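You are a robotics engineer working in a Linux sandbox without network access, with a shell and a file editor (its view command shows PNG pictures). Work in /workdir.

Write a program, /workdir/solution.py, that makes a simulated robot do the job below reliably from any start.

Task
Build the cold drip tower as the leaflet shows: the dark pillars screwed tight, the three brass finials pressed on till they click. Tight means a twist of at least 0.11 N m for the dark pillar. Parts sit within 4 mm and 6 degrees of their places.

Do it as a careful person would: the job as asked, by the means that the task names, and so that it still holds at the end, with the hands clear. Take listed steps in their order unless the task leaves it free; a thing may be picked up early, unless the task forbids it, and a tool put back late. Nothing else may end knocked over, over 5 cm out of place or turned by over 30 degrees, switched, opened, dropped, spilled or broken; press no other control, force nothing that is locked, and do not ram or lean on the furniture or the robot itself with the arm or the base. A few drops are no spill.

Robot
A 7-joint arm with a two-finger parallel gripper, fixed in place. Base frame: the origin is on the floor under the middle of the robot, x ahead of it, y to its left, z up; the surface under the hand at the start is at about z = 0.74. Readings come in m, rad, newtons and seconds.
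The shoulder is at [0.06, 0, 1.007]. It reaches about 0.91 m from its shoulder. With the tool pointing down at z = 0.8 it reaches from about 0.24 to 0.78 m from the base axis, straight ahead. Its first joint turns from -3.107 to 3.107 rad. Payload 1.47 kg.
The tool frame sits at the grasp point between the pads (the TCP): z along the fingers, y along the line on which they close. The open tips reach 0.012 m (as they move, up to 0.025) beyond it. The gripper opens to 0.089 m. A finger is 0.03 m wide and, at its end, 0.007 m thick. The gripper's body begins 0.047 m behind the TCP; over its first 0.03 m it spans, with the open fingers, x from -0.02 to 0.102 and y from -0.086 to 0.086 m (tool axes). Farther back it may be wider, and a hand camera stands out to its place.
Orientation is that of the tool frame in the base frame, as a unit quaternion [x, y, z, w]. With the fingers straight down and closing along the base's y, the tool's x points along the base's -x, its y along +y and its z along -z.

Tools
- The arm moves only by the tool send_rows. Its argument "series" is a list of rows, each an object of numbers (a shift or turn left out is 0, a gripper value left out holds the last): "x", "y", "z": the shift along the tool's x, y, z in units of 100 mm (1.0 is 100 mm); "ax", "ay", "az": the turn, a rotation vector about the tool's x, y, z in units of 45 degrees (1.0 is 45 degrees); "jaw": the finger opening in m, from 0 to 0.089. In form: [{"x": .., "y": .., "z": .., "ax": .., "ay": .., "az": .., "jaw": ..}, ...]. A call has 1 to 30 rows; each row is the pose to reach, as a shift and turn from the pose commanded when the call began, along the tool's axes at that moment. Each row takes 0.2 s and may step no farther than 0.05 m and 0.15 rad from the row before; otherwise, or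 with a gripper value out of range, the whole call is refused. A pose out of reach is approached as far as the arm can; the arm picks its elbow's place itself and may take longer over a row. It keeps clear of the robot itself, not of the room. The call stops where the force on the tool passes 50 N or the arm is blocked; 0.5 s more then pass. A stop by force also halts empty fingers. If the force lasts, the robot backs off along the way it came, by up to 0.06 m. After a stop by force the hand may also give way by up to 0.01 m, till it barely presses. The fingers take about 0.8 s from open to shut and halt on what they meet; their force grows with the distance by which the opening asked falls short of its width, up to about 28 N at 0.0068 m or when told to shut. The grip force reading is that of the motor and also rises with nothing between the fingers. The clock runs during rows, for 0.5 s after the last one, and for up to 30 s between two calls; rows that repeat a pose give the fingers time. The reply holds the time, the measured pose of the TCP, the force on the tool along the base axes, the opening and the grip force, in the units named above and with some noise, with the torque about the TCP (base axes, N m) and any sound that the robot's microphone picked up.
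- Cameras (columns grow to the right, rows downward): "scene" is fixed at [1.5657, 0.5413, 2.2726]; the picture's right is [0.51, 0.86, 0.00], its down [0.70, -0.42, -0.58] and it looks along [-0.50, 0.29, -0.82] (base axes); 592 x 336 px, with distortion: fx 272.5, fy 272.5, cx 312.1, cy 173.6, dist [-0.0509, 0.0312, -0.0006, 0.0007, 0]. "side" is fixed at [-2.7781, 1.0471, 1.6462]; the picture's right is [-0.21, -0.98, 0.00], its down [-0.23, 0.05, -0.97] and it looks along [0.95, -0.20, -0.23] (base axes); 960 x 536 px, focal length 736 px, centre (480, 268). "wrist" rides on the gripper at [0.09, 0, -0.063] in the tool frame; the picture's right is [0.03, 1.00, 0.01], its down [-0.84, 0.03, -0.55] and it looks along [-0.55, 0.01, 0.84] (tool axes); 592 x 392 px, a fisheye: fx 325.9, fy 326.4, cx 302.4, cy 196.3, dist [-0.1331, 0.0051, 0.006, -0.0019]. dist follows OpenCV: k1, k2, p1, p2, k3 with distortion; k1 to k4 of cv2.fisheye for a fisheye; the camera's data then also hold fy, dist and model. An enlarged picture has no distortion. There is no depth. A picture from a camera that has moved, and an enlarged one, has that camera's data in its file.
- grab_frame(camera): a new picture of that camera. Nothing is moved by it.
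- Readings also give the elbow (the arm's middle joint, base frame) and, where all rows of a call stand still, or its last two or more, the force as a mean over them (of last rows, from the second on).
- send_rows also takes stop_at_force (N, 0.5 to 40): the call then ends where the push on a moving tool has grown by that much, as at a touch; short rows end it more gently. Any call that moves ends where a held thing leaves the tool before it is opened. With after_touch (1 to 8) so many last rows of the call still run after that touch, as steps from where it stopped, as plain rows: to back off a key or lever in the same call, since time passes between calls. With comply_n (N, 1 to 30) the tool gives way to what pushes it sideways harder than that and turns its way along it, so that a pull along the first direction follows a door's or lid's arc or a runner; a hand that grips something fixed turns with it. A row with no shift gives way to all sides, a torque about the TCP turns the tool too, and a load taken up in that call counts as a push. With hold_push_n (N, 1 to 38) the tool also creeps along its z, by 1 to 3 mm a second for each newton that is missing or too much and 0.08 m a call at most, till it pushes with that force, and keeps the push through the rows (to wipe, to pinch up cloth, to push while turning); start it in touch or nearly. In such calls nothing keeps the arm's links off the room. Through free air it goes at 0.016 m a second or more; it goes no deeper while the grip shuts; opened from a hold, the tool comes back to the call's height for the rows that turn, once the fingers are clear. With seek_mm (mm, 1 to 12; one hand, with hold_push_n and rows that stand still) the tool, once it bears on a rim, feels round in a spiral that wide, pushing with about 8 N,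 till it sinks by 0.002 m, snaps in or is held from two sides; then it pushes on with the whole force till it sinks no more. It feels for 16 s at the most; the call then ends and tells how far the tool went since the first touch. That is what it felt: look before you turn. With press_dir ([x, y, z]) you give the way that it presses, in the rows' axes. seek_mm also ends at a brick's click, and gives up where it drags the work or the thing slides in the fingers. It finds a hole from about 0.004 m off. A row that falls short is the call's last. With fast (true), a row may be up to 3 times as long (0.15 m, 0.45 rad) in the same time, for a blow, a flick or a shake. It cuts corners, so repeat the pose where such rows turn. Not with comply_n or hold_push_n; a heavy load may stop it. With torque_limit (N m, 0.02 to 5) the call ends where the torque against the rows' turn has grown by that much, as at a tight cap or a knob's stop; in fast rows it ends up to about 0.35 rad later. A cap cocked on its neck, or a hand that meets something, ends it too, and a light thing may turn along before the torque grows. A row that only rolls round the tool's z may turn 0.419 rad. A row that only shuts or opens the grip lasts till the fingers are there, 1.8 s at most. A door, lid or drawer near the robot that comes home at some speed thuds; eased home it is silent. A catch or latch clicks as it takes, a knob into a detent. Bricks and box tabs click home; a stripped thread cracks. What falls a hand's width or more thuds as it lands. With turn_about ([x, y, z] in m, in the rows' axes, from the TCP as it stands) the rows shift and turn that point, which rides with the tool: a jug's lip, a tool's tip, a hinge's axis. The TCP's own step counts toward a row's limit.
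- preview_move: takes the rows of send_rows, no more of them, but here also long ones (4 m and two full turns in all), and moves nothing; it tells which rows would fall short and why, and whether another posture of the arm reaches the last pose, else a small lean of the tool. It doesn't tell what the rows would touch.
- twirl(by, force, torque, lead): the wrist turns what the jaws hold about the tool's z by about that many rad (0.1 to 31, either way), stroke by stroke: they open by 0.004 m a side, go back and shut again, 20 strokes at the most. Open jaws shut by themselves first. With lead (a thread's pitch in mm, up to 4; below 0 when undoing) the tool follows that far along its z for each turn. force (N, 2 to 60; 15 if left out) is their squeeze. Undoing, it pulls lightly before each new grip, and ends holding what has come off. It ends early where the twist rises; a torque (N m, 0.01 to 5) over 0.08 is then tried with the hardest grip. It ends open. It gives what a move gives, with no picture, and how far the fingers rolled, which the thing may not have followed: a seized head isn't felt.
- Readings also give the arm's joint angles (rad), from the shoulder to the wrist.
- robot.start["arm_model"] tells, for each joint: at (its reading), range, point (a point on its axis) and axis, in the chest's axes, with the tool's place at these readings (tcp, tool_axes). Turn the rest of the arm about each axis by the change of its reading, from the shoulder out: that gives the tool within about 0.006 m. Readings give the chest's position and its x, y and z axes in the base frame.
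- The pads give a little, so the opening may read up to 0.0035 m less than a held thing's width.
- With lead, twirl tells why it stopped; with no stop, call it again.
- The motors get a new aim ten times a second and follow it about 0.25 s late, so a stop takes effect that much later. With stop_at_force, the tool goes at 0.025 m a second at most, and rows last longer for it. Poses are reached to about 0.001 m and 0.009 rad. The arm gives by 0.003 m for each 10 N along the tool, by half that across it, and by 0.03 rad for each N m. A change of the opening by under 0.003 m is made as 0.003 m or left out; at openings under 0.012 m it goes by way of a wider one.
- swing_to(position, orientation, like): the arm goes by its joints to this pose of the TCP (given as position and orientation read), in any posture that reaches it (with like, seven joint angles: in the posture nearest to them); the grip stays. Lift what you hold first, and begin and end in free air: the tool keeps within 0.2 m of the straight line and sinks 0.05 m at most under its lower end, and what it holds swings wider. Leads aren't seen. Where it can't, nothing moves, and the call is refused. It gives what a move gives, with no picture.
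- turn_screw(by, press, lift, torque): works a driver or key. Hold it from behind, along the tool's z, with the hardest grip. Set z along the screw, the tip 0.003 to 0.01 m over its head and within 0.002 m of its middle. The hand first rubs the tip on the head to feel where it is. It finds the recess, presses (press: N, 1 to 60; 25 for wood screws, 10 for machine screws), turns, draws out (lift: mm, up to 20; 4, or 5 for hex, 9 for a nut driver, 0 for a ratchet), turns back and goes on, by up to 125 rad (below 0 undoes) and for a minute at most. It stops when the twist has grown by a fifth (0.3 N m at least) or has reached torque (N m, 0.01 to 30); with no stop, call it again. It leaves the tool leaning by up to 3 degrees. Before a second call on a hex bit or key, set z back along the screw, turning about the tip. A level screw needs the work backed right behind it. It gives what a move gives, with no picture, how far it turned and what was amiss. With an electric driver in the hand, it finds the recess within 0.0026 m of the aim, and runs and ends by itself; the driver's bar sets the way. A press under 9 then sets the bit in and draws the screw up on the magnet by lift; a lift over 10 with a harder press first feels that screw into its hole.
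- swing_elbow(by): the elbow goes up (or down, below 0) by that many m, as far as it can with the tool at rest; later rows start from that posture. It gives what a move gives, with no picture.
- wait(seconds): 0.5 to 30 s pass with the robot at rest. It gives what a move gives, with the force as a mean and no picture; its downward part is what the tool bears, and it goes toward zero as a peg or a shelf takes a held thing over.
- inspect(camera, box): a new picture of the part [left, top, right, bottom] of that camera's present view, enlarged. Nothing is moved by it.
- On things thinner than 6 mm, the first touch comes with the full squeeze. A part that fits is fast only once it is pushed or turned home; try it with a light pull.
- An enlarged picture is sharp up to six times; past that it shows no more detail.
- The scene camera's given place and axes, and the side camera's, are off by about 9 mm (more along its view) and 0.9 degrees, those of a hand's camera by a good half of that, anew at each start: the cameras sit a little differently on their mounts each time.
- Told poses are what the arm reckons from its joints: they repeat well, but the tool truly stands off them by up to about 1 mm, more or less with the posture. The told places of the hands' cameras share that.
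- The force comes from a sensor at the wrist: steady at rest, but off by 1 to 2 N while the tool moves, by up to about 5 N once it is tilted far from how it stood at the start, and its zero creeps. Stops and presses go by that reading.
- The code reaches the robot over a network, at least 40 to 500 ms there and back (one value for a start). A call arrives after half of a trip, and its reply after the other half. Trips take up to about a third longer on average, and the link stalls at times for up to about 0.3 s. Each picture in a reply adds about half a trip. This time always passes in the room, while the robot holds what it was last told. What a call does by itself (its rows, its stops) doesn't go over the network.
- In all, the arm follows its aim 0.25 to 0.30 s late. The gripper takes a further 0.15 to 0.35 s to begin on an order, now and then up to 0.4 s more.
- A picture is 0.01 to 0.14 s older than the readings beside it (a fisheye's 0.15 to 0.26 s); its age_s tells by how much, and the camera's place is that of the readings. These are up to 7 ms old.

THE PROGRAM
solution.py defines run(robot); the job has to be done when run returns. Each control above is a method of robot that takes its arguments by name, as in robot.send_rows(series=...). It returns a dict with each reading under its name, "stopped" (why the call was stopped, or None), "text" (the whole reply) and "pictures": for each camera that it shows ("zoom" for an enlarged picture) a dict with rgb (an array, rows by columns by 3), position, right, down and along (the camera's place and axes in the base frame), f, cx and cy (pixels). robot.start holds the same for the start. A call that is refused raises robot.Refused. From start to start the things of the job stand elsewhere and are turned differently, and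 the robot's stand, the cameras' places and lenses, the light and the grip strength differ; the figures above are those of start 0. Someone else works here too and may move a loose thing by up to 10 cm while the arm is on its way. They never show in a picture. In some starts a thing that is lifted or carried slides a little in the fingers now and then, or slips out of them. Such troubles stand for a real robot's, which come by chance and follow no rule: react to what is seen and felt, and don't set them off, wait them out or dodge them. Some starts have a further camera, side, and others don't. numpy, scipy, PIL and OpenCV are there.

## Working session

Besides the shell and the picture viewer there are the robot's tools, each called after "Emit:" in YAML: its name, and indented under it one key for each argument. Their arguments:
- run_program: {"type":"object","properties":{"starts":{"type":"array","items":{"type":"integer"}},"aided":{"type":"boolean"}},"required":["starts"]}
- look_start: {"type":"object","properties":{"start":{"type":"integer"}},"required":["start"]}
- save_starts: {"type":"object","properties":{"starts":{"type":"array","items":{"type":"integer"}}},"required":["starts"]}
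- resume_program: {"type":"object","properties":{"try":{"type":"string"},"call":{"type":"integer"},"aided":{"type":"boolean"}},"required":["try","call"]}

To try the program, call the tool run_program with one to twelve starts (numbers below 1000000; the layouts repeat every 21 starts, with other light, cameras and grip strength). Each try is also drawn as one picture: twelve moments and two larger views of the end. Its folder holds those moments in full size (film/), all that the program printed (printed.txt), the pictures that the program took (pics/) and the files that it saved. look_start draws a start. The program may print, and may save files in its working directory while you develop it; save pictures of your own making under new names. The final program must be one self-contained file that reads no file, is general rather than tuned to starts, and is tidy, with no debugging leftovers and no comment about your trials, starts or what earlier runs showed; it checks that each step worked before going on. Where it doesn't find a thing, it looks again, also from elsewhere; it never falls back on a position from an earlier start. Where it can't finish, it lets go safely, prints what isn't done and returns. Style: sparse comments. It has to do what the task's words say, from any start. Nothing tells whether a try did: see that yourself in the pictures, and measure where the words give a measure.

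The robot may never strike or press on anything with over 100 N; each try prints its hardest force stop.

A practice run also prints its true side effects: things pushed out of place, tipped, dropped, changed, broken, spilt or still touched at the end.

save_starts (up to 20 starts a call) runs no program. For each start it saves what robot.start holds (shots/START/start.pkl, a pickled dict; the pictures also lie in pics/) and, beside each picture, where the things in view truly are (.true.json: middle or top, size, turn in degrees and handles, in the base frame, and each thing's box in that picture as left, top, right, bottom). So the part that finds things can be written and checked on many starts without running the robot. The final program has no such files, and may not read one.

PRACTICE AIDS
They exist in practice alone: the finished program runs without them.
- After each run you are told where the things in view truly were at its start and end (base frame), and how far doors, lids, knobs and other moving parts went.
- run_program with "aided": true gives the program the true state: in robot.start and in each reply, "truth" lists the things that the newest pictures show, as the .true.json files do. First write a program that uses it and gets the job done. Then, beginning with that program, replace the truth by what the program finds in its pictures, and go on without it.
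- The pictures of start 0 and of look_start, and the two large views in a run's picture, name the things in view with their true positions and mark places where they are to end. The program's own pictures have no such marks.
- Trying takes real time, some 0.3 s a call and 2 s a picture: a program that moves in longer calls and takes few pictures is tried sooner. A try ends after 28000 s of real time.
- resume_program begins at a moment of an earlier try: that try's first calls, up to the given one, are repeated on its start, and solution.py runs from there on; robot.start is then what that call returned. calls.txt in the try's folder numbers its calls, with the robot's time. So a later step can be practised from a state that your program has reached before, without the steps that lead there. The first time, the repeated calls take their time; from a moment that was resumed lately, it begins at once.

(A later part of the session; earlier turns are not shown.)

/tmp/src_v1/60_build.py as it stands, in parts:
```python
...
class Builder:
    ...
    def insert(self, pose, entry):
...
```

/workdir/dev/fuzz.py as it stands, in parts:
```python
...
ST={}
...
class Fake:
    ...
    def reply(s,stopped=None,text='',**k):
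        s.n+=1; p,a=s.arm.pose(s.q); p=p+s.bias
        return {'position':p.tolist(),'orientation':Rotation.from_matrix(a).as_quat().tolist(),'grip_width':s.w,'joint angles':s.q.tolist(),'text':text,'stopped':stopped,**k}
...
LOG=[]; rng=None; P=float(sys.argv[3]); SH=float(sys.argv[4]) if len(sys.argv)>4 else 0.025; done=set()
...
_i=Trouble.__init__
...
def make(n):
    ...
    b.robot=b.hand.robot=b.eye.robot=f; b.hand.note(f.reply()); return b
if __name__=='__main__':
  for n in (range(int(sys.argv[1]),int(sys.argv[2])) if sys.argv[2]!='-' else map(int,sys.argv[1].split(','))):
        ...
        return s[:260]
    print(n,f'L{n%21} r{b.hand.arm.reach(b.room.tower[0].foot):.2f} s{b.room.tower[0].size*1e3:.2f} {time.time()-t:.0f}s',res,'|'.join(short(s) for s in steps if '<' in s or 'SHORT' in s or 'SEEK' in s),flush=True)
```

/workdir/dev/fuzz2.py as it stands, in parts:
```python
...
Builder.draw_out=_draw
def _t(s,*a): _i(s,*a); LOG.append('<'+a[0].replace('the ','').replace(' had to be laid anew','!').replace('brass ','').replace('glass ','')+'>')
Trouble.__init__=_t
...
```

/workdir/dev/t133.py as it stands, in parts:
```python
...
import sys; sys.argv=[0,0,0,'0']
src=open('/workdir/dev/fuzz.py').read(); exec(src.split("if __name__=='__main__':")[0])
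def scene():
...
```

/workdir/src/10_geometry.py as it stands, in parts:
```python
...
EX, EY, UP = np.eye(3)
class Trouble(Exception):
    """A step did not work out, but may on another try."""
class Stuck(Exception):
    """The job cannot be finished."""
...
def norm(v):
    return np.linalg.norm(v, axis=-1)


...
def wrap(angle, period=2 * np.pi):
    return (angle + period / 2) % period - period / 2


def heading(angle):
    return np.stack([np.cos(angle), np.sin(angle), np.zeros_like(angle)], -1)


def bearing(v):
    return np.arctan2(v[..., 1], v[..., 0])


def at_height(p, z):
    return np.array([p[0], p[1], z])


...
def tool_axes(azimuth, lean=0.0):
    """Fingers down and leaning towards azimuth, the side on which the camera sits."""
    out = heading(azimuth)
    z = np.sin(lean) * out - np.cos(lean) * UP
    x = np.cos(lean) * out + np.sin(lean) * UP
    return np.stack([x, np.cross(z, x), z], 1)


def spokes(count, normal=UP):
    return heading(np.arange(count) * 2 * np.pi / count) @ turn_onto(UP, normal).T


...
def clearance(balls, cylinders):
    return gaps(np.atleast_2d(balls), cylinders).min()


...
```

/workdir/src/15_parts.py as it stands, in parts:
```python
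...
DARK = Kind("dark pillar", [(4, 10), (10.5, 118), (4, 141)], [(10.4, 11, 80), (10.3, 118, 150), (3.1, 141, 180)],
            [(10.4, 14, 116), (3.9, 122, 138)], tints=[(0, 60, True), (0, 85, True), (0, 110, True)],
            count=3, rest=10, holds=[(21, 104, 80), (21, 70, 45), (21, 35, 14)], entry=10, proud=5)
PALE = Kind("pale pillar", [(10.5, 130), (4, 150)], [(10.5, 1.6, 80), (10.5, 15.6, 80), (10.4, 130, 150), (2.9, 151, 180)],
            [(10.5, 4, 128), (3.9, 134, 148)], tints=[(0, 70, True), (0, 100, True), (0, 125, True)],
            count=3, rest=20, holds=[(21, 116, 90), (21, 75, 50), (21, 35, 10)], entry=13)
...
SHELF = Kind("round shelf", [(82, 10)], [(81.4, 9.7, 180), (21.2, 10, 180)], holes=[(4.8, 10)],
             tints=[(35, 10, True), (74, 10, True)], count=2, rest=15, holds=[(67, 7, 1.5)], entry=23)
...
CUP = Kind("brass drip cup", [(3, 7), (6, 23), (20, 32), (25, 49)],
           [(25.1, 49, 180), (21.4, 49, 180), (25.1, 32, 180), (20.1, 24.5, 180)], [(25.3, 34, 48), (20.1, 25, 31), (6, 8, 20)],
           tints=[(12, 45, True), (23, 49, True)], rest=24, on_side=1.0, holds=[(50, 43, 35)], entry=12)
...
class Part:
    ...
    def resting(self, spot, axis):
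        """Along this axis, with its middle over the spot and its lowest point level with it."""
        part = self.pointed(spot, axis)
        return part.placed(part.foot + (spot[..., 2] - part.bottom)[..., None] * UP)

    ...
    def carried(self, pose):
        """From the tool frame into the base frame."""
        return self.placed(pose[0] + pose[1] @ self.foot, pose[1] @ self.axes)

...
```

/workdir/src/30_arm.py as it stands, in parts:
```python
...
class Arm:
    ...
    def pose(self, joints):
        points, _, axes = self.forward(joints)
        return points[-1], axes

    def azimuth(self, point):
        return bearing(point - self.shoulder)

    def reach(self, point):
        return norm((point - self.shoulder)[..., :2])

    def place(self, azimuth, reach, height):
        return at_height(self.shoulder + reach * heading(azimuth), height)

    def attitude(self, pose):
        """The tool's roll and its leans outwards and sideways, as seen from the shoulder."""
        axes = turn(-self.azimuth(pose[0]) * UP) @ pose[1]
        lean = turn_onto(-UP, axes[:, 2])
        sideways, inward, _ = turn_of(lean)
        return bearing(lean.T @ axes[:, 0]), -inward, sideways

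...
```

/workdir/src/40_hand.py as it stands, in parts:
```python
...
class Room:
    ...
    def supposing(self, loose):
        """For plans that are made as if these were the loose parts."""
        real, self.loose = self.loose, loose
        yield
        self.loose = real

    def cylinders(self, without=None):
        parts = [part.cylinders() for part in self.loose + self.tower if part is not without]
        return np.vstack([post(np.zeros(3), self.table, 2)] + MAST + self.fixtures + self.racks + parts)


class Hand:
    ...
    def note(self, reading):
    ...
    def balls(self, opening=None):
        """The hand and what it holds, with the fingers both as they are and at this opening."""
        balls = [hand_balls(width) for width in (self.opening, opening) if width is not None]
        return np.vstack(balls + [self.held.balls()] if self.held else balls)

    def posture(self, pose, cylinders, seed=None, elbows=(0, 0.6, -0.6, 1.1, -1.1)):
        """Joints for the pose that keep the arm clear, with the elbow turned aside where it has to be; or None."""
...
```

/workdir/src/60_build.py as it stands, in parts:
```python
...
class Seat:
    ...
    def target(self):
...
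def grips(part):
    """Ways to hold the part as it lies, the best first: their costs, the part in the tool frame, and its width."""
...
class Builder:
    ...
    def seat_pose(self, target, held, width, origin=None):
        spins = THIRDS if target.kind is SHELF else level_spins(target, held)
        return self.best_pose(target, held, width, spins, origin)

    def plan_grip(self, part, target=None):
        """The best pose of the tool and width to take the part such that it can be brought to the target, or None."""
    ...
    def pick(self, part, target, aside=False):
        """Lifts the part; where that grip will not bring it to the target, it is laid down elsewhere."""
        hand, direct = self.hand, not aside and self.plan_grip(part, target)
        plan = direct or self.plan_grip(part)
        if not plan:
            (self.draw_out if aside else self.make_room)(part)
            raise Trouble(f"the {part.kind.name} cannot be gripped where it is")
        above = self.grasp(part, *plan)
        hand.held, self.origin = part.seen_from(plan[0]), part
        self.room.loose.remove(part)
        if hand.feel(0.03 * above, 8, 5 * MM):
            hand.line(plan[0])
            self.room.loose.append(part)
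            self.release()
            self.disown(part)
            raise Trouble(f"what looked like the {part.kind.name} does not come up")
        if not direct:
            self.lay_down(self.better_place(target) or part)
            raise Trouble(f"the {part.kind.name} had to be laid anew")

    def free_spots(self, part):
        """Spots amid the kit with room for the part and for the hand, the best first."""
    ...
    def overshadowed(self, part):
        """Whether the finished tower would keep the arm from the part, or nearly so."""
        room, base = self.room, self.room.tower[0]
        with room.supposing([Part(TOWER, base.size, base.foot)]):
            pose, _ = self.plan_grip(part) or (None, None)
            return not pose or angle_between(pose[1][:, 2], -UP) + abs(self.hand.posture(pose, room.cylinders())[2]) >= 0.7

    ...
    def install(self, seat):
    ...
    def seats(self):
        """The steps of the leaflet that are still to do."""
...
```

View /workdir/runs/055_start133/pics/649_zoom.png

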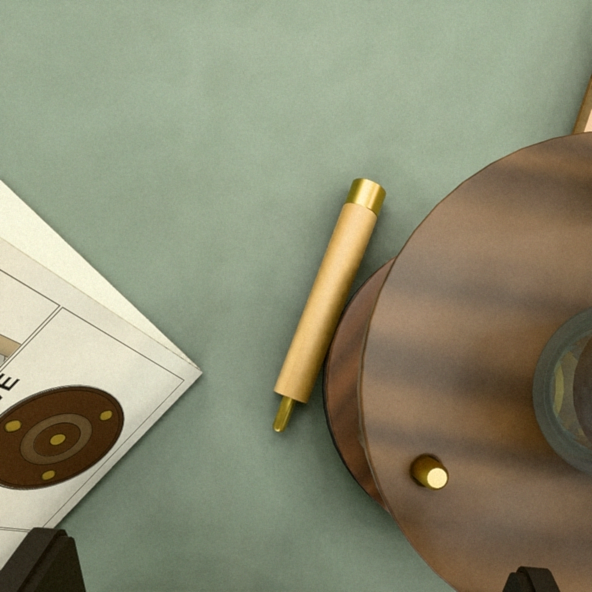

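```bash
cd /workdir && nproc && cat > dev/fuzz3.py <<'EOF'
# fuzz3.py first last 0 : one kinematic step with the part lying at random close to the tower
src=open('/workdir/dev/fuzz.py').read(); exec(src.split("if __name__=='__main__':")[0])
_do=Builder.draw_out
def _draw(s,p):
    was=p.middle; _do(s,p); LOG.append('DRAW' if norm(p.middle-was)>0 else 'nodraw')
    if LOG[-1]=='nodraw': raise Stuck('no stroke')
Builder.draw_out=_draw
def _t(s,*a): _i(s,*a); 'cannot be gripped' in a[0] or LOG.append('<'+a[0].replace('the ','').replace(' had to be laid anew','!').replace('brass ','').replace('glass ','')+'>')
Trouble.__init__=_t
Builder.clear_the_way=lambda s,urgent:None
STEPS=[1,2,3,4,5,5,6,7,8,9,10,11,11,12,13,14,15,16,17]
def case(n):
    b=make(n); room=b.room; step=STEPS[n%19]
    while len(room.tower)<step:
        t=b.seats()[0].target(); room.tower.append(t); room.loose.remove(next(p for p in room.loose if p.kind is t.kind))
    seat=b.seats()[0]; part=next(p for p in room.loose if p.kind is seat.kind)
    room.loose=[p for p in room.loose if p.kind is not seat.kind]; base=room.tower[0]; kind=part.kind
    want=rng.choice([0.002,0.002,0.015,0.04])
    for _ in range(20000):
        up=kind is SHELF or kind not in(DARK,PALE,CUP) and rng.random()<0.25
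        axis=UP if up else np.sin(kind.on_side)*heading(rng.uniform(-4,4))+np.cos(kind.on_side)*UP
        q=part.resting(at_height(base.foot,room.table)+rng.uniform(0.08,0.25)*heading(rng.uniform(-np.pi,np.pi)),axis)
        if abs(clearance(q.balls(),base.cylinders())-want)<0.002 and clearance(q.balls(),room.cylinders()[1:])>0: break
    room.loose.insert(0,q)
    f=b.robot; f.q=b.hand.posture((b.hand.arm.place(0,0.4,1.25),tool_axes(0.)),room.cylinders()); f.cmd=f.arm.pose(f.q); b.hand.note(f.reply())
    rel=np.degrees(wrap(bearing(q.middle-base.foot)-b.hand.arm.azimuth(base.foot)))
    return b,seat,q,f'L{n%21} r{b.hand.arm.reach(base.foot):.2f} step{step} {kind.name.split()[-1]} {"up" if up else "lying"} gap{want*1e3:.0f} at{rel:.0f}'
if __name__=='__main__':
  for n in (range(int(sys.argv[1]),int(sys.argv[2])) if sys.argv[2]!='-' else map(int,sys.argv[1].split(','))):
    if n%21 not in ST: continue
    b,seat,q,label=case(n); t=time.time(); res='ok'
    try: b.install(seat)
    except Stuck as e: res=f'STUCK'
    except Exception: res='CRASH '+traceback.format_exc()[-500:]
    print(n,label,f'{time.time()-t:.0f}s',res,' '.join(LOG[1:])[:200],flush=True)
EOF
export OMP_NUM_THREADS=1 OPENBLAS_NUM_THREADS=1; N=$(nproc); for i in 0 1 2 3; do timeout 550 python3 dev/fuzz3.py $((i*40)) $((i*40+40)) 0 > /tmp/f3a_$i.txt 2>&1 & done; wait; cat /tmp/f3a_*.txt | wc -l; cat /tmp/f3a_*.txt | grep -c STUCK;  cat /tmp/f3a_*.txt | grep -v ' ok' | cut -c1-130
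```

```text
2
98
10
0 L0 r0.44 step1 pillar lying gap15 at-118 28s STUCK <dark pillar!> <dark pillar!> <dark pillar!> <dark pillar!> <dark pillar!> <d
13 L13 r0.54 step12 finial lying gap2 at-15 55s STUCK DRAW <there is no clear way for hand> <there is no clear way for hand> <ther
14 L14 r0.48 step13 finial lying gap40 at18 108s STUCK <there is no clear way for hand> <there is no clear way for hand> <there is
Traceback (most recent call last):
  File "/workdir/dev/fuzz3.py", line 31, in <module>
    b,seat,q,label=case(n); t=time.time(); res='ok'
                   ~~~~^^^
  File "/workdir/dev/fuzz3.py", line 15, in case
    t=b.seats()[0].target(); room.tower.append(t); room.loose.remove(next(p for p in room.loose if p.kind is t.kind))
                                                                     ~~~~^^^^^^^^^^^^^^^^^^^^^^^^^^^^^^^^^^^^^^^^^^^
StopIteration
48 L6 r0.53 step10 pillar lying gap2 at45 36s STUCK <there is no room for hand> <there is no room for hand> <there is no room for 
52 L10 r0.43 step13 finial up gap2 at-88 7s STUCK DRAW nodraw
58 L16 r0.37 step2 pillar lying gap15 at130 27s STUCK <dark pillar!> <dark pillar!> <dark pillar!> <dark pillar!> <dark pillar!> <
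67 L4 r0.52 step10 pillar lying gap2 at-107 1s STUCK nodraw
87 L3 r0.58 step11 shelf up gap40 at21 9s STUCK nodraw
90 L6 r0.54 step13 finial lying gap15 at-7 45s STUCK DRAW <there is no clear way for hand> <there is no clear way for hand> <there
93 L9 r0.54 step16 globe lying gap40 at17 82s STUCK DRAW DRAW <there is no clear way for hand> <there is no clear way for hand> <t
Traceback (most recent call last):
  File "/workdir/dev/fuzz3.py", line 31, in <module>
    b,seat,q,label=case(n); t=time.time(); res='ok'
                   ~~~~^^^
  File "/workdir/dev/fuzz3.py", line 15, in case
    t=b.seats()[0].target(); room.tower.append(t); room.loose.remove(next(p for p in room.loose if p.kind is t.kind))
                                                                     ~~~~^^^^^^^^^^^^^^^^^^^^^^^^^^^^^^^^^^^^^^^^^^^
StopIteration
Traceback (most recent call last):
  File "/workdir/dev/fuzz3.py", line 31, in <module>
    b,seat,q,label=case(n); t=time.time(); res='ok'
                   ~~~~^^^
  File "/workdir/dev/fuzz3.py", line 15, in case
    t=b.seats()[0].target(); room.tower.append(t); room.loose.remove(next(p for p in room.loose if p.kind is t.kind))
                                                                     ~~~~^^^^^^^^^^^^^^^^^^^^^^^^^^^^^^^^^^^^^^^^^^^
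StopIteration
```

```bash
cd /workdir && python3 - <<'EOF'
s=open('dev/fuzz3.py').read()
s=s.replace("room.loose.remove(next(p for p in room.loose if p.kind is t.kind))","[room.loose.remove(p) for p in [p for p in room.loose if p.kind is t.kind][:1]]")
s=s.replace("part=next(p for p in room.loose if p.kind is seat.kind)","part=seat.target()")
s=s.replace("Builder.clear_the_way=","_rc=Builder.recover\ndef _rec(s,seat):\n    if len(s.failed)>6: raise Stuck('loop')\n    _rc(s,seat)\nBuilder.recover=_rec\nBuilder.clear_the_way=")
open('dev/fuzz3.py','w').write(s)
EOF
export OMP_NUM_THREADS=1 OPENBLAS_NUM_THREADS=1; for i in 0 1; do timeout 570 python3 dev/fuzz3.py $((i*150)) $((i*150+150)) 0 > /tmp/f3a_$i.txt 2>&1 & done; wait; rm /tmp/f3a_[23].txt; cat /tmp/f3a_*.txt | wc -l; cat /tmp/f3a_*.txt | grep -c STUCK;  cat /tmp/f3a_*.txt | grep -v ' ok' | sed 's/there is no //g; s/ for hand//g' | cut -c1-130
```

```text
268
35
0 L0 r0.44 step1 pillar lying gap15 at-118 8s STUCK <dark pillar!> <dark pillar!> <dark pillar!> <dark pillar!> <dark pillar!> <da
13 L13 r0.54 step12 finial lying gap2 at-15 15s STUCK DRAW <clear way> <clear way> <clear way> <clear way> <clear way> <clear way 
14 L14 r0.48 step13 finial lying gap40 at18 47s STUCK <clear way> <clear way> <clear way> <clear way> <clear way> <clear way> <t
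34 L13 r0.49 step14 finial lying gap15 at-25 14s STUCK <clear way> <room> <clear way> <room> <clear way> <room> <clea
48 L6 r0.53 step10 pillar lying gap2 at45 9s STUCK <room> <room> <room> <room> <room> <room> <room>
52 L10 r0.43 step13 finial up gap2 at-88 3s STUCK DRAW nodraw
58 L16 r0.37 step2 pillar lying gap15 at130 7s STUCK <dark pillar!> <dark pillar!> <dark pillar!> <dark pillar!> <dark pillar!> <d
67 L4 r0.52 step10 pillar lying gap2 at-107 1s STUCK nodraw
87 L3 r0.58 step11 shelf up gap40 at21 5s STUCK nodraw
90 L6 r0.54 step13 finial lying gap15 at-7 11s STUCK DRAW <clear way> <clear way> <clear way> <clear way> <clear way> <clear way f
93 L9 r0.54 step16 globe lying gap40 at17 27s STUCK DRAW DRAW <clear way> <clear way> <clear way> <clear way> <clear way>
127 L1 r0.48 step12 finial lying gap2 at12 2s STUCK DRAW nodraw
129 L3 r0.56 step14 finial lying gap15 at41 20s STUCK DRAW <clear way> <clear way> <clear way> <clear way> <clear way> <clear way 
132 L6 r0.54 step17 cover lying gap2 at14 18s STUCK <clear way> <room> <clear way> <room> <clear way> <room> <clea
150 L3 r0.56 step16 globe up gap40 at16 8s STUCK nodraw
166 L19 r0.46 step13 finial lying gap2 at-113 15s STUCK DRAW DRAW <clear way> <clear way> <clear way> <clear way> <clear way>
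171 L3 r0.56 step1 pillar lying gap2 at-66 1s STUCK nodraw
181 L13 r0.53 step10 pillar lying gap2 at32 1s STUCK nodraw
188 L20 r0.49 step16 globe lying gap15 at-41 3s STUCK DRAW nodraw
189 L0 r0.43 step17 cover lying gap2 at-35 31s STUCK DRAW DRAW DRAW <clear way> <clear way> <clear way> <clear way> <clear way> <c
192 L3 r0.58 step3 pillar lying gap2 at24 10s STUCK <dark pillar!> <dark pillar!> <dark pillar!> <dark pillar!> <dark pillar!> <da
203 L14 r0.48 step12 finial lying gap2 at-27 14s STUCK <clear way> <clear way> <clear way> <clear way> <clear way> <clear way> <t
217 L7 r0.54 step8 pillar lying gap2 at55 1s STUCK nodraw
218 L8 r0.51 step9 pillar lying gap15 at-11 8s STUCK <room> <room> <room> nodraw
223 L13 r0.54 step13 finial lying gap2 at-64 10s STUCK <room> <room> <room> <room> <room> <room> <room>
227 L17 r0.47 step17 cover lying gap2 at-173 17s STUCK DRAW DRAW DRAW DRAW DRAW DRAW DRAW
244 L13 r0.50 step15 cup lying gap2 at-14 13s STUCK <room> <clear way> <clear way> <clear way> <clear way> <clear way> <there 
245 L14 r0.46 step16 globe lying gap2 at-179 19s STUCK DRAW DRAW <clear way> <clear way> <clear way> <clear way> <clear way>
248 L17 r0.48 step2 pillar lying gap2 at87 8s STUCK <dark pillar!> <dark pillar!> <dark pillar!> <dark pillar!> <dark pillar!> <da
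258 L6 r0.55 step11 shelf up gap2 at-8 5s STUCK nodraw
260 L8 r0.51 step12 finial lying gap15 at-17 2s STUCK DRAW nodraw
263 L11 r0.52 step15 cup lying gap2 at37 27s STUCK <clear way> <clear way> <clear way> <clear way> <clear way> DRAW DRAW <clear wa
265 L13 r0.51 step17 cover lying gap2 at87 19s STUCK <clear way> <clear way> <clear way> <clear way> <clear way> <clear way> <t
267 L15 r0.37 step2 pillar lying gap2 at179 1s STUCK nodraw
276 L3 r0.58 step10 pillar lying gap15 at15 2s STUCK nodraw
```

```bash
cd /workdir && cat > dev/why3.py <<'EOF'
src3=open('/workdir/dev/fuzz3.py').read(); exec(src3.split("\nif __name__=='__main__':")[0])
class Halt(Exception): pass
def _t(s,*a):
    _i(s,*a)
    if 'no ' in a[0]:
        h=B.hand; st='>'.join(f.name for f in traceback.extract_stack()[2:-1])
        cyl=B.room.cylinders()
        print('  ',a[0],st,'held' if h.held else '', '\n     from',_f(h.aim[0]-B.room.tower[0].foot,1e3,0),_f(h.arm.attitude(h.aim),1,2),'q',_f(h.joints,1,2),'hand gap %.0f arm gap %.0f'%(1e3*clearance(carried(h.balls(),h.aim),cyl[1:]),1e3*clearance(h.arm.balls(h.joints),cyl)),'to',_f(B.goal[0]-B.room.tower[0].foot,1e3,0),_f(h.arm.attitude(B.goal),1,2))
        raise Halt
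Trouble.__init__=_t
if __name__=='__main__':
  for n in map(int,sys.argv[1].split(',')):
    b,seat,q,label=case(n); print(n,label)
    try: b.install(seat); print('   ok')
    except (Halt,Stuck) as e: print('    ',e,LOG[1:])
EOF
python3 dev/why3.py 13,14,34,48,90,93,129,132,166,189,203,218,223,244,245,263,265 - 0
```

```text
13 L13 r0.54 step12 finial lying gap2 at-15
   there is no clear way for the hand install>fetch>locate>examine>go>travel  
     from [69.0,-39.0,347.0] [0.76,0.14,0.14] q [-0.22,0.36,-0.0,1.29,0.15,1.36,-0.84] hand gap 32 arm gap 188 to [102.0,-51.0,51.0] [1.57,-0.0,0.9]
      ['DRAW']
14 L14 r0.48 step13 finial lying gap40 at18
   there is no clear way for the hand install>fetch>pick>make_room>_draw>draw_out>hover>travel  
     from [159.0,-10.0,199.0] [2.32,-0.14,0.15] q [-0.27,0.79,0.0,0.94,0.14,1.56,-2.39] hand gap 15 arm gap 76 to [168.0,45.0,31.0] [-1.27,0.27,-0.86]
      []
34 L13 r0.49 step14 finial lying gap15 at-25
   there is no clear way for the hand install>fetch>locate>examine>go>travel  
     from [145.0,-8.0,261.0] [0.7,-0.08,-0.06] q [-0.08,0.74,0.0,0.87,-0.06,1.62,-0.68] hand gap 17 arm gap 105 to [-275.0,-239.0,262.0] [-2.19,-0.0,0.0]
      []
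48 L6 r0.53 step10 pillar lying gap2 at45
   there is no room for the hand install>fetch>pick>make_room>_draw>draw_out>hover  
     from [-38.0,115.0,199.0] [2.27,0.06,-0.08] q [1.17,0.47,0.0,1.49,-0.09,1.12,-2.21] hand gap 25 arm gap 101 to [28.0,106.0,31.0] [-1.74,-0.15,-0.89]
      []
90 L6 r0.54 step13 finial lying gap15 at-7
   there is no clear way for the hand install>fetch>pick>make_room>_draw>draw_out>hover>travel  
     from [6.0,74.0,335.0] [2.18,0.06,-0.08] q [1.08,0.42,0.0,1.19,-0.08,1.47,-2.15] hand gap 54 arm gap 143 to [86.0,73.0,31.0] [1.5,0.06,0.9]
      ['DRAW']
93 L9 r0.54 step16 globe lying gap40 at17
   there is no clear way for the hand install>fetch>pick>make_room>_draw>draw_out>hover>travel  
     from [33.0,158.0,257.0] [2.12,0.21,-0.34] q [0.18,0.17,0.0,1.83,-0.43,1.02,-1.79] hand gap 38 arm gap 160 to [152.0,16.0,31.0] [-1.23,0.3,-0.85]
      ['DRAW', 'DRAW']
129 L3 r0.56 step14 finial lying gap15 at41
   there is no clear way for the hand install>fetch>pick>make_room>_draw>draw_out>hover>travel  
     from [-40.0,145.0,177.0] [2.2,0.24,-0.32] q [0.68,0.32,0.0,1.84,-0.47,0.83,-1.8] hand gap 19 arm gap 62 to [48.0,118.0,31.0] [-1.17,0.35,-0.83]
      ['DRAW']
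132 L6 r0.54 step17 cover lying gap2 at14
   there is no clear way for the hand install>fetch>locate>examine>go>travel  
     from [-46.0,103.0,345.0] [2.19,0.06,-0.08] q [1.2,0.46,0.0,1.08,-0.08,1.55,-2.15] hand gap 17 arm gap 128 to [-138.0,-107.0,244.0] [1.96,-0.0,-0.0]
      []
166 L19 r0.46 step13 finial lying gap2 at-113
   there is no clear way for the hand install>fetch>locate>look_down_on>hover>travel  
     from [-35.0,-11.0,570.0] [0.04,0.3,0.01] q [-0.24,-0.17,0.0,1.31,0.02,1.7,-0.05] hand gap 232 arm gap 107 to [-32.0,-126.0,26.0] [0.5,0.88,0.48]
      ['DRAW', 'DRAW']
189 L0 r0.43 step17 cover lying gap2 at-35
   there is no clear way for the hand install>_rec>recover>check_tower>look_at><genexpr>>go>travel  
     from [101.0,48.0,92.0] [2.36,-0.64,0.64] q [0.55,1.07,0.03,0.9,0.45,1.95,-2.57] hand gap 23 arm gap 56 to [121.0,2.0,57.0] [2.44,-0.69,0.58]
      ['DRAW', 'DRAW', 'DRAW']
203 L14 r0.48 step12 finial lying gap2 at-27
   there is no clear way for the hand install>fetch>pick>make_room>_draw>draw_out>hover>travel  
     from [47.0,28.0,327.0] [2.13,0.05,-0.08] q [-0.16,0.08,0.0,1.69,-0.09,1.32,-2.08] hand gap 17 arm gap 169 to [104.0,-80.0,31.0] [1.75,-0.16,0.89]
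      []
218 L8 r0.51 step9 pillar lying gap15 at-11
   there is no room for the hand install>fetch>locate>look_down_on>hover  
     from [-32.0,-270.0,507.0] [-0.0,0.0,-0.0] q [-0.0,-0.07,0.0,1.28,-0.0,1.93,-0.0] hand gap 312 arm gap 127 to [111.0,67.0,31.0] [-0.9,-0.28,0.35]
      []
223 L13 r0.54 step13 finial lying gap2 at-64
   there is no room for the hand install>fetch>pick>make_room>_draw>draw_out>hover  
     from [5.0,-117.0,347.0] [2.33,-0.14,0.15] q [-0.42,0.56,0.0,0.92,0.14,1.81,-2.37] hand gap 30 arm gap 185 to [56.0,-113.0,31.0] [1.72,-0.13,0.89]
      []
244 L13 r0.50 step15 cup lying gap2 at-14
   there is no room for the hand install>fetch>pick>make_room>_draw>draw_out>hover  
     from [105.0,-25.0,356.0] [0.76,0.14,0.14] q [-0.23,0.37,-0.0,1.23,0.15,1.41,-0.83] hand gap 26 arm gap 178 to [142.0,-31.0,31.0] [1.57,-0.0,0.6]
      []
245 L14 r0.46 step16 globe lying gap2 at-179
   there is no clear way for the hand install>fetch>pick>make_room>_draw>draw_out>hover>travel  
     from [-125.0,-95.0,221.0] [2.45,-0.38,0.32] q [-0.76,0.06,0.0,2.0,0.25,1.52,-2.67] hand gap 17 arm gap 99 to [-148.0,36.0,30.0] [1.33,0.07,0.29]
      ['DRAW', 'DRAW']
263 L11 r0.52 step15 cup lying gap2 at37
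   there is no clear way for the hand install>fetch>locate>examine>go>travel  
     from [-99.0,156.0,508.0] [-0.0,0.0,0.0] q [0.0,-0.07,0.0,1.28,0.0,1.93,0.0] hand gap 196 arm gap 127 to [-131.0,224.0,291.0] [2.96,0.0,-0.0]
      []
265 L13 r0.51 step17 cover lying gap2 at87
   there is no clear way for the hand install>fetch>pick>make_room>_draw>draw_out>hover>travel  
     from [-45.0,165.0,192.0] [2.19,0.23,-0.33] q [0.27,-0.1,0.0,2.32,-0.5,0.79,-1.72] hand gap 53 arm gap 110 to [22.0,103.0,70.0] [-1.05,0.45,-0.78]
      []
```

```bash
cd /workdir && sed -n 1,75p src/50_eye.py; cat dev/ed.py; sed -n 1,123p src/10_geometry.py | grep -n "^def \|^class \|^import\|^from" | tr '\n' ';'; grep -n -A8 "^def tool_axes\|^def spokes\|^def gaps" src/10_geometry.py
```

```text
# ---------------------------------------------------------------- finding things

class Eye:
    def __init__(self, hand):
        self.hand, self.robot, self.room, self.arm = hand, hand.robot, hand.room, hand.arm
        self.mount = np.zeros(6)
        self.neutral = 0.0         # the warmth of the table's colour
        self.stations = []         # poses over the table, each with what was first seen from there
        self.rejected = []         # guesses that proved wrong
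        picture, (origin, axes) = self.robot.start["pictures"]["wrist"], hand.pose
        on_tool = {name: np.array(picture[name]) @ axes for name in ("right", "down", "along")}
        self.lens = View({**picture, **on_tool, "position": (picture["position"] - origin) @ axes}, self.mount)

    def view(self, picture):
        view, finger = View(picture, self.mount), finger_balls(self.hand.opening)
        for side in (-1, 1):
            view.hide(self.hand.pose[0] + (finger_corners(self.hand.opening) * [1, side, 1]) @ self.hand.pose[1].T)
            for ball in carried(finger[-3:] * [1, side, 1, 1], self.hand.pose):
                view.hide(ball[:3] + ball[3] * spokes(12, unit(view.origin - ball[:3])))
        return view

    def frame(self):
        self.hand.rest()
        return self.view(self.robot.grab_frame(camera="wrist")["pictures"]["wrist"])

    def zoom(self, parts, margin=0.02):
        balls = np.vstack([part.seen_from(self.hand.pose).balls() for part in parts])
        balls = balls[self.lens.facing(balls[:, :3])]
        if not len(balls):
            return self.frame()
        pixels = self.lens.project(balls[:, :3])
        spread = ((balls[:, 3] + margin) / self.lens.pixel_size(balls[:, :3]))[:, None]
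        rows, columns = self.lens.clear.shape
        limits = np.array([[0.15 * columns, 0], [0.85 * columns, rows]])
        low, high = np.clip([(pixels - spread).min(0), (pixels + spread).max(0)], *limits)
        middle = np.clip((low + high) / 2, limits[0] + 60, limits[1] - 60)
        box = np.r_[np.minimum(low, middle - 60), np.maximum(high, middle + 60)]
        self.hand.rest()
        return self.view(self.robot.inspect(camera="wrist", box=box.tolist())["pictures"]["zoom"])

    def viewpoint(self, point, distance, roll=0.0, lean=0.0, aside=0.0):
        axes = tool_axes(self.arm.azimuth(point) + roll, lean)
        return point - axes @ (self.lens.origin + self.lens.axes @ unit(np.array([aside, -0.2, 1])) * distance), axes

    def go(self, pose):
        """Tries to bring the open hand to this viewpoint."""
        with contextlib.suppress(Trouble):
            if self.hand.fits(pose, OPEN):
                self.hand.travel(pose, OPEN)
                return True
        return False

    def look_at(self, point, distances=(0.3, 0.36, 0.44)):
        return any(self.go(self.viewpoint(point, far, 0, lean)) for far in distances for lean in (0, 0.3, 0.6, 0.9))

    def sweep(self, azimuths, radius, height):
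        """Frames of the table at this distance from the shoulder, taken from above."""
        pitch = angle_between(self.lens.axes[:, 2], UP) + 0.05 + np.arctan2(min(radius - 0.52, 0), height)
        if abs(self.arm.azimuth(self.hand.pose[0]) - azimuths[-1]) < abs(azimuths[-1] - azimuths[0]) / 2:
            azimuths = azimuths[::-1]
        views = []
        for azimuth in azimuths:
            axes = tool_axes(azimuth, pitch)
            camera = self.arm.place(azimuth, max(radius, 0.52), self.room.table + height)
            if self.go((camera - axes @ self.lens.origin, axes)):
                views.append(self.frame())
                self.stations.append((self.hand.aim, views[-1]))
        return views

    def survey(self):
        """Finds the base, sets the camera right by it, and takes stock of the kit."""
        room = self.room
        room.fixtures, room.loose, self.stations = [post(room.table * UP, 0.3, 2)], [], []
        for azimuths in (np.arange(-70, 111, 20), np.arange(-160, 161, 16)):
            views = self.sweep(np.radians(azimuths), 0.52, 0.48)
def edit(p, *pairs):
    import glob
    p=glob.glob(f'/workdir/src/*{p}.py')[0] if '/' not in p else p
    s=open(p).read()
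    for a,b in pairs:
        if isinstance(a,tuple):
            i=s.index(a[0]); j=s.index(a[1],i) if a[1] else len(s); s=s[:i]+b+s[j:]
        else:
            assert s.count(a)==1,(s.count(a),a); s=s.replace(a,b)
    open(p,'w').write(s)
2:import contextlib;3:import copy;4:import functools;5:import heapq;6:import itertools;7:from dataclasses import dataclass, field;9:import cv2;10:import numpy as np;11:from scipy import ndimage;12:from scipy.optimize import least_squares;13:from scipy.sparse.csgraph import dijkstra;14:from scipy.spatial.distance import cdist;15:from scipy.spatial.transform import Rotation;21:class Trouble(Exception):;25:class Stuck(Exception):;31:def norm(v):;35:def unit(v):;39:def wrap(angle, period=2 * np.pi):;43:def heading(angle):;47:def bearing(v):;51:def at_height(p, z):;55:def turn(vector):;59:def turn_of(matrix):;63:def angle_between(a, b):;67:def turn_onto(a, b):;72:def tool_axes(azimuth, lean=0.0):;80:def spokes(count, normal=UP):;84:def shifted(pose, shift):;88:def between(start, goal, step):;95:def carried(balls, pose):;99:def post(foot, height, radius):;104:def gaps(balls, cylinders):;114:def clearance(balls, cylinders):;118:def disc(radius, step):;72:def tool_axes(azimuth, lean=0.0):
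73-    """Fingers down and leaning towards azimuth, the side on which the camera sits."""
74-    out = heading(azimuth)
75-    z = np.sin(lean) * out - np.cos(lean) * UP
76-    x = np.cos(lean) * out + np.sin(lean) * UP
77-    return np.stack([x, np.cross(z, x), z], 1)
78-
79-
80:def spokes(count, normal=UP):
81-    return heading(np.arange(count) * 2 * np.pi / count) @ turn_onto(UP, normal).T
82-
83-
84-def shifted(pose, shift):
85-    return pose[0] + shift, pose[1]
86-
87-
88-def between(start, goal, step):
--
104:def gaps(balls, cylinders):
105-    """For each ball (x, y, z, radius), its gap to the nearest of the cylinders."""
106-    centres, feet, axes = balls[:, :3], cylinders[:, :3], cylinders[:, 3:6]
107-    along = centres @ axes.T - (feet * axes).sum(1)
108-    beside = np.sqrt(np.maximum(cdist(centres, feet, "sqeuclidean") - along ** 2, 0)) - cylinders[:, 7]
109-    beyond = np.maximum(-along, along - cylinders[:, 6])
110-    distances = np.hypot(np.maximum(beside, 0), np.maximum(beyond, 0)) + np.minimum(np.maximum(beside, beyond), 0)
111-    return distances.min(1) - balls[:, 3]
112-
```

```bash
cd /workdir && cat > dev/why4.py <<'EOF'
src3=open('/workdir/dev/fuzz3.py').read(); exec(src3.split("\nif __name__=='__main__':")[0])
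for n in map(int,sys.argv[1].split(',')):
    b,seat,q,label=case(n); T=seat.target(); print(n,label,'seat',_f(T.foot,1e3,0),'reach',round(b.hand.arm.reach(T.foot),3),'spots',len(b.free_spots(q)))
    for cost,held,width in grips(q)[:40]:
        sp=b.seat_pose(T,held,width,q)
        if sp: print('   can seat: cost %.1f'%cost,'axis in tool',_f(held.axis,1,2),'blind',b.eye.lens.origin@held.axis<0,'foot',_f(held.foot,1e3,0),_f(b.hand.arm.attitude(sp[1]),1,2))
    for spot in b.free_spots(q)[:4]:
        row=[]
        for axis in spokes(8):
            laid=q.resting(spot,axis)
            with b.room.supposing([p for p in b.room.loose if p is not q]): row.append(f'{int(b.overshadowed(laid))}{int(bool(b.plan_grip(laid,T)))}')
        print('   spot',_f(spot[:2],1e3,0),row)
EOF
python3 dev/why4.py 0,58,192,248 - 0
```

```text
0 L0 r0.44 step1 pillar lying gap15 at-118 seat [285.0,309.0,748.0] reach 0.383 spots 0
   can seat: cost -0.1 axis in tool [1.0,0.0,-0.0] blind False foot [-101.0,0.0,17.0] [-1.16,0.63,-1.44]
   can seat: cost 0.7 axis in tool [0.99,0.0,-0.15] blind False foot [-100.0,0.0,34.0] [-0.98,0.79,-1.18]
   can seat: cost 1.2 axis in tool [0.96,0.0,-0.3] blind False foot [-96.0,0.0,51.0] [0.48,1.13,0.59]
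   can seat: cost 1.5 axis in tool [0.99,0.0,-0.15] blind False foot [-67.0,0.0,29.0] [1.2,0.52,1.32]
   can seat: cost 1.7 axis in tool [0.9,0.0,-0.43] blind False foot [-86.0,0.0,65.0] [-0.26,1.08,-0.28]
   can seat: cost 2.0 axis in tool [0.96,0.0,-0.3] blind False foot [-65.0,0.0,41.0] [-0.8,0.88,-0.91]
   can seat: cost 2.3 axis in tool [0.99,0.0,-0.15] blind False foot [-34.0,0.0,24.0] [-2.03,-0.63,-1.27]
   can seat: cost 2.3 axis in tool [-0.99,0.0,-0.15] blind True foot [100.0,0.0,34.0] [1.11,-0.63,-1.27]
   can seat: cost 2.5 axis in tool [0.9,0.0,-0.43] blind False foot [-56.0,0.0,50.0] [-0.44,1.01,-0.48]
   can seat: cost 2.5 axis in tool [-0.96,0.0,-0.3] blind True foot [96.0,0.0,51.0] [0.94,-0.75,-1.02]
   can seat: cost 2.7 axis in tool [-0.9,0.0,-0.43] blind True foot [86.0,0.0,65.0] [0.6,-0.93,-0.63]
   can seat: cost 2.8 axis in tool [0.96,0.0,-0.3] blind False foot [-32.0,0.0,31.0] [1.2,0.46,1.19]
   can seat: cost 2.9 axis in tool [-0.83,0.0,-0.56] blind True foot [76.0,0.0,77.0] [-0.06,-0.97,0.06]
   can seat: cost 3.1 axis in tool [-0.7,0.0,-0.72] blind True foot [63.0,0.0,93.0] [-0.06,-0.77,0.05]
   can seat: cost 3.3 axis in tool [0.9,0.0,-0.43] blind False foot [-26.0,0.0,36.0] [-0.81,0.78,-0.81]
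   can seat: cost 3.3 axis in tool [-0.54,0.0,-0.84] blind True foot [44.0,0.0,102.0] [-0.06,-0.57,0.04]
   can seat: cost 3.5 axis in tool [-0.9,0.0,-0.43] blind True foot [56.0,0.0,50.0] [0.94,-0.67,-0.9]
   can seat: cost 3.7 axis in tool [-0.83,0.0,-0.56] blind True foot [48.0,0.0,58.0] [0.77,-0.7,-0.67]
58 L16 r0.37 step2 pillar lying gap15 at130 seat [299.0,-268.0,752.0] reach 0.359 spots 0
   can seat: cost -0.1 axis in tool [1.0,0.0,-0.0] blind False foot [-103.0,0.0,17.0] [1.24,0.51,1.48]
   can seat: cost 0.4 axis in tool [0.99,0.0,0.15] blind False foot [-101.0,0.0,4.0] [-2.34,-1.19,-1.24]
   can seat: cost 0.7 axis in tool [0.99,0.0,-0.15] blind False foot [-101.0,0.0,34.0] [0.88,0.9,1.1]
   can seat: cost 1.2 axis in tool [0.96,0.0,-0.3] blind False foot [-98.0,0.0,51.0] [0.71,0.97,0.82]
   can seat: cost 1.5 axis in tool [0.99,0.0,-0.15] blind False foot [-68.0,0.0,29.0] [1.24,0.46,1.34]
   can seat: cost 1.7 axis in tool [0.9,0.0,-0.43] blind False foot [-90.0,0.0,66.0] [0.71,0.85,0.73]
   can seat: cost 2.0 axis in tool [0.96,0.0,-0.3] blind False foot [-66.0,0.0,41.0] [0.89,0.8,0.98]
   can seat: cost 2.3 axis in tool [-0.99,0.0,-0.15] blind True foot [101.0,0.0,34.0] [-0.53,-1.23,0.71]
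   can seat: cost 2.5 axis in tool [0.9,0.0,-0.43] blind False foot [-60.0,0.0,51.0] [0.71,0.85,0.73]
   can seat: cost 2.5 axis in tool [-0.96,0.0,-0.3] blind True foot [98.0,0.0,51.0] [-0.52,-1.1,0.64]
   can seat: cost 2.7 axis in tool [-0.9,0.0,-0.43] blind True foot [90.0,0.0,66.0] [0.14,-1.11,-0.15]
   can seat: cost 2.8 axis in tool [0.96,0.0,-0.3] blind False foot [-33.0,0.0,31.0] [1.25,0.41,1.2]
   can seat: cost 2.9 axis in tool [-0.83,0.0,-0.56] blind True foot [80.0,0.0,79.0] [-0.03,-0.97,0.03]
   can seat: cost 3.1 axis in tool [-0.7,0.0,-0.72] blind True foot [64.0,0.0,94.0] [-0.03,-0.77,0.02]
   can seat: cost 3.3 axis in tool [0.9,0.0,-0.43] blind False foot [-29.0,0.0,36.0] [0.89,0.71,0.87]
   can seat: cost 3.3 axis in tool [-0.54,0.0,-0.84] blind False foot [45.0,0.0,103.0] [-0.03,-0.57,0.02]
   can seat: cost 3.5 axis in tool [-0.9,0.0,-0.43] blind True foot [60.0,0.0,51.0] [-0.52,-0.97,0.56]
   can seat: cost 3.7 axis in tool [-0.83,0.0,-0.56] blind True foot [52.0,0.0,60.0] [-0.03,-0.97,0.03]
192 L3 r0.58 step3 pillar lying gap2 at24 seat [680.0,197.0,751.0] reach 0.65 spots 0
   can seat: cost -0.1 axis in tool [1.0,0.0,-0.0] blind False foot [-112.0,0.0,16.0] [0.93,0.94,1.26]
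   can seat: cost 0.7 axis in tool [0.99,0.0,-0.15] blind False foot [-111.0,0.0,35.0] [0.94,0.84,1.14]
   can seat: cost 1.2 axis in tool [0.96,0.0,-0.3] blind False foot [-107.0,0.0,53.0] [0.94,0.75,1.02]
   can seat: cost 1.5 axis in tool [0.99,0.0,-0.15] blind False foot [-75.0,0.0,29.0] [0.94,0.84,1.14]
   can seat: cost 1.6 axis in tool [0.9,0.0,-0.43] blind False foot [-101.0,0.0,70.0] [0.94,0.66,0.9]
   can seat: cost 2.0 axis in tool [0.96,0.0,-0.3] blind False foot [-72.0,0.0,42.0] [1.11,0.56,1.14]
   can seat: cost 2.3 axis in tool [-0.99,0.0,-0.15] blind True foot [111.0,0.0,35.0] [-2.03,0.63,1.27]
   can seat: cost 2.4 axis in tool [0.9,0.0,-0.43] blind False foot [-68.0,0.0,54.0] [1.11,0.49,1.01]
   can seat: cost 2.5 axis in tool [-0.96,0.0,-0.3] blind True foot [107.0,0.0,53.0] [1.58,0.01,-1.27]
   can seat: cost 2.7 axis in tool [-0.9,0.0,-0.43] blind True foot [101.0,0.0,70.0] [1.58,0.01,-1.12]
   can seat: cost 2.8 axis in tool [0.96,0.0,-0.3] blind False foot [-36.0,0.0,31.0] [0.94,0.75,1.02]
   can seat: cost 2.9 axis in tool [-0.83,0.0,-0.56] blind True foot [88.0,0.0,83.0] [1.58,0.01,-0.97]
   can seat: cost 3.1 axis in tool [-0.7,0.0,-0.72] blind True foot [73.0,0.0,102.0] [1.41,-0.12,-0.76]
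   can seat: cost 3.2 axis in tool [0.9,0.0,-0.43] blind False foot [-34.0,0.0,37.0] [1.11,0.49,1.01]
   can seat: cost 3.3 axis in tool [-0.54,0.0,-0.84] blind False foot [51.0,0.0,109.0] [1.41,-0.09,-0.56]
   can seat: cost 3.5 axis in tool [-0.9,0.0,-0.43] blind True foot [68.0,0.0,54.0] [-2.21,0.66,0.9]
   can seat: cost 3.7 axis in tool [-0.83,0.0,-0.56] blind True foot [57.0,0.0,63.0] [-2.03,0.43,0.87]
248 L17 r0.48 step2 pillar lying gap2 at87 seat [454.0,-116.0,764.0] reach 0.411 spots 0
   can seat: cost -0.1 axis in tool [1.0,0.0,-0.0] blind False foot [-107.0,0.0,16.0] [-0.97,0.89,-1.29]
   can seat: cost 0.7 axis in tool [0.99,0.0,-0.15] blind False foot [-106.0,0.0,34.0] [-0.61,1.16,-0.82]
   can seat: cost 0.7 axis in tool [1.0,0.0,-0.0] blind False foot [-72.0,0.0,16.0] [1.55,0.04,1.57]
   can seat: cost 1.2 axis in tool [0.96,0.0,-0.3] blind False foot [-103.0,0.0,52.0] [-0.25,1.23,-0.31]
   can seat: cost 1.5 axis in tool [0.99,0.0,-0.15] blind False foot [-72.0,0.0,29.0] [-0.97,0.8,-1.17]
   can seat: cost 1.6 axis in tool [0.9,0.0,-0.43] blind False foot [-94.0,0.0,68.0] [-0.25,1.09,-0.28]
   can seat: cost 2.0 axis in tool [0.96,0.0,-0.3] blind False foot [-69.0,0.0,41.0] [-0.61,1.04,-0.73]
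   can seat: cost 2.2 axis in tool [-1.0,0.0,-0.0] blind True foot [107.0,0.0,16.0] [1.82,0.39,-1.52]
   can seat: cost 2.3 axis in tool [-0.99,0.0,-0.15] blind True foot [106.0,0.0,34.0] [1.46,-0.15,-1.41]
   can seat: cost 2.4 axis in tool [0.9,0.0,-0.43] blind False foot [-63.0,0.0,52.0] [-0.25,1.09,-0.28]
   can seat: cost 2.5 axis in tool [-0.96,0.0,-0.3] blind True foot [103.0,0.0,52.0] [1.12,-0.56,-1.14]
   can seat: cost 2.7 axis in tool [-0.9,0.0,-0.43] blind True foot [94.0,0.0,68.0] [-0.56,-0.95,0.6]
   can seat: cost 2.8 axis in tool [0.96,0.0,-0.3] blind False foot [-35.0,0.0,31.0] [-1.68,-0.14,-1.26]
   can seat: cost 2.9 axis in tool [-0.83,0.0,-0.56] blind True foot [84.0,0.0,82.0] [-0.56,-0.82,0.52]
   can seat: cost 3.1 axis in tool [-0.7,0.0,-0.72] blind True foot [67.0,0.0,97.0] [-0.39,-0.71,0.3]
   can seat: cost 3.2 axis in tool [0.9,0.0,-0.43] blind False foot [-30.0,0.0,37.0] [-0.61,0.92,-0.65]
   can seat: cost 3.3 axis in tool [-0.54,0.0,-0.84] blind False foot [48.0,0.0,106.0] [-0.4,-0.53,0.22]
   can seat: cost 3.5 axis in tool [-0.9,0.0,-0.43] blind True foot [63.0,0.0,52.0] [1.46,-0.12,-1.11]
   can seat: cost 3.7 axis in tool [-0.83,0.0,-0.56] blind True foot [55.0,0.0,62.0] [1.29,-0.27,-0.93]
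```

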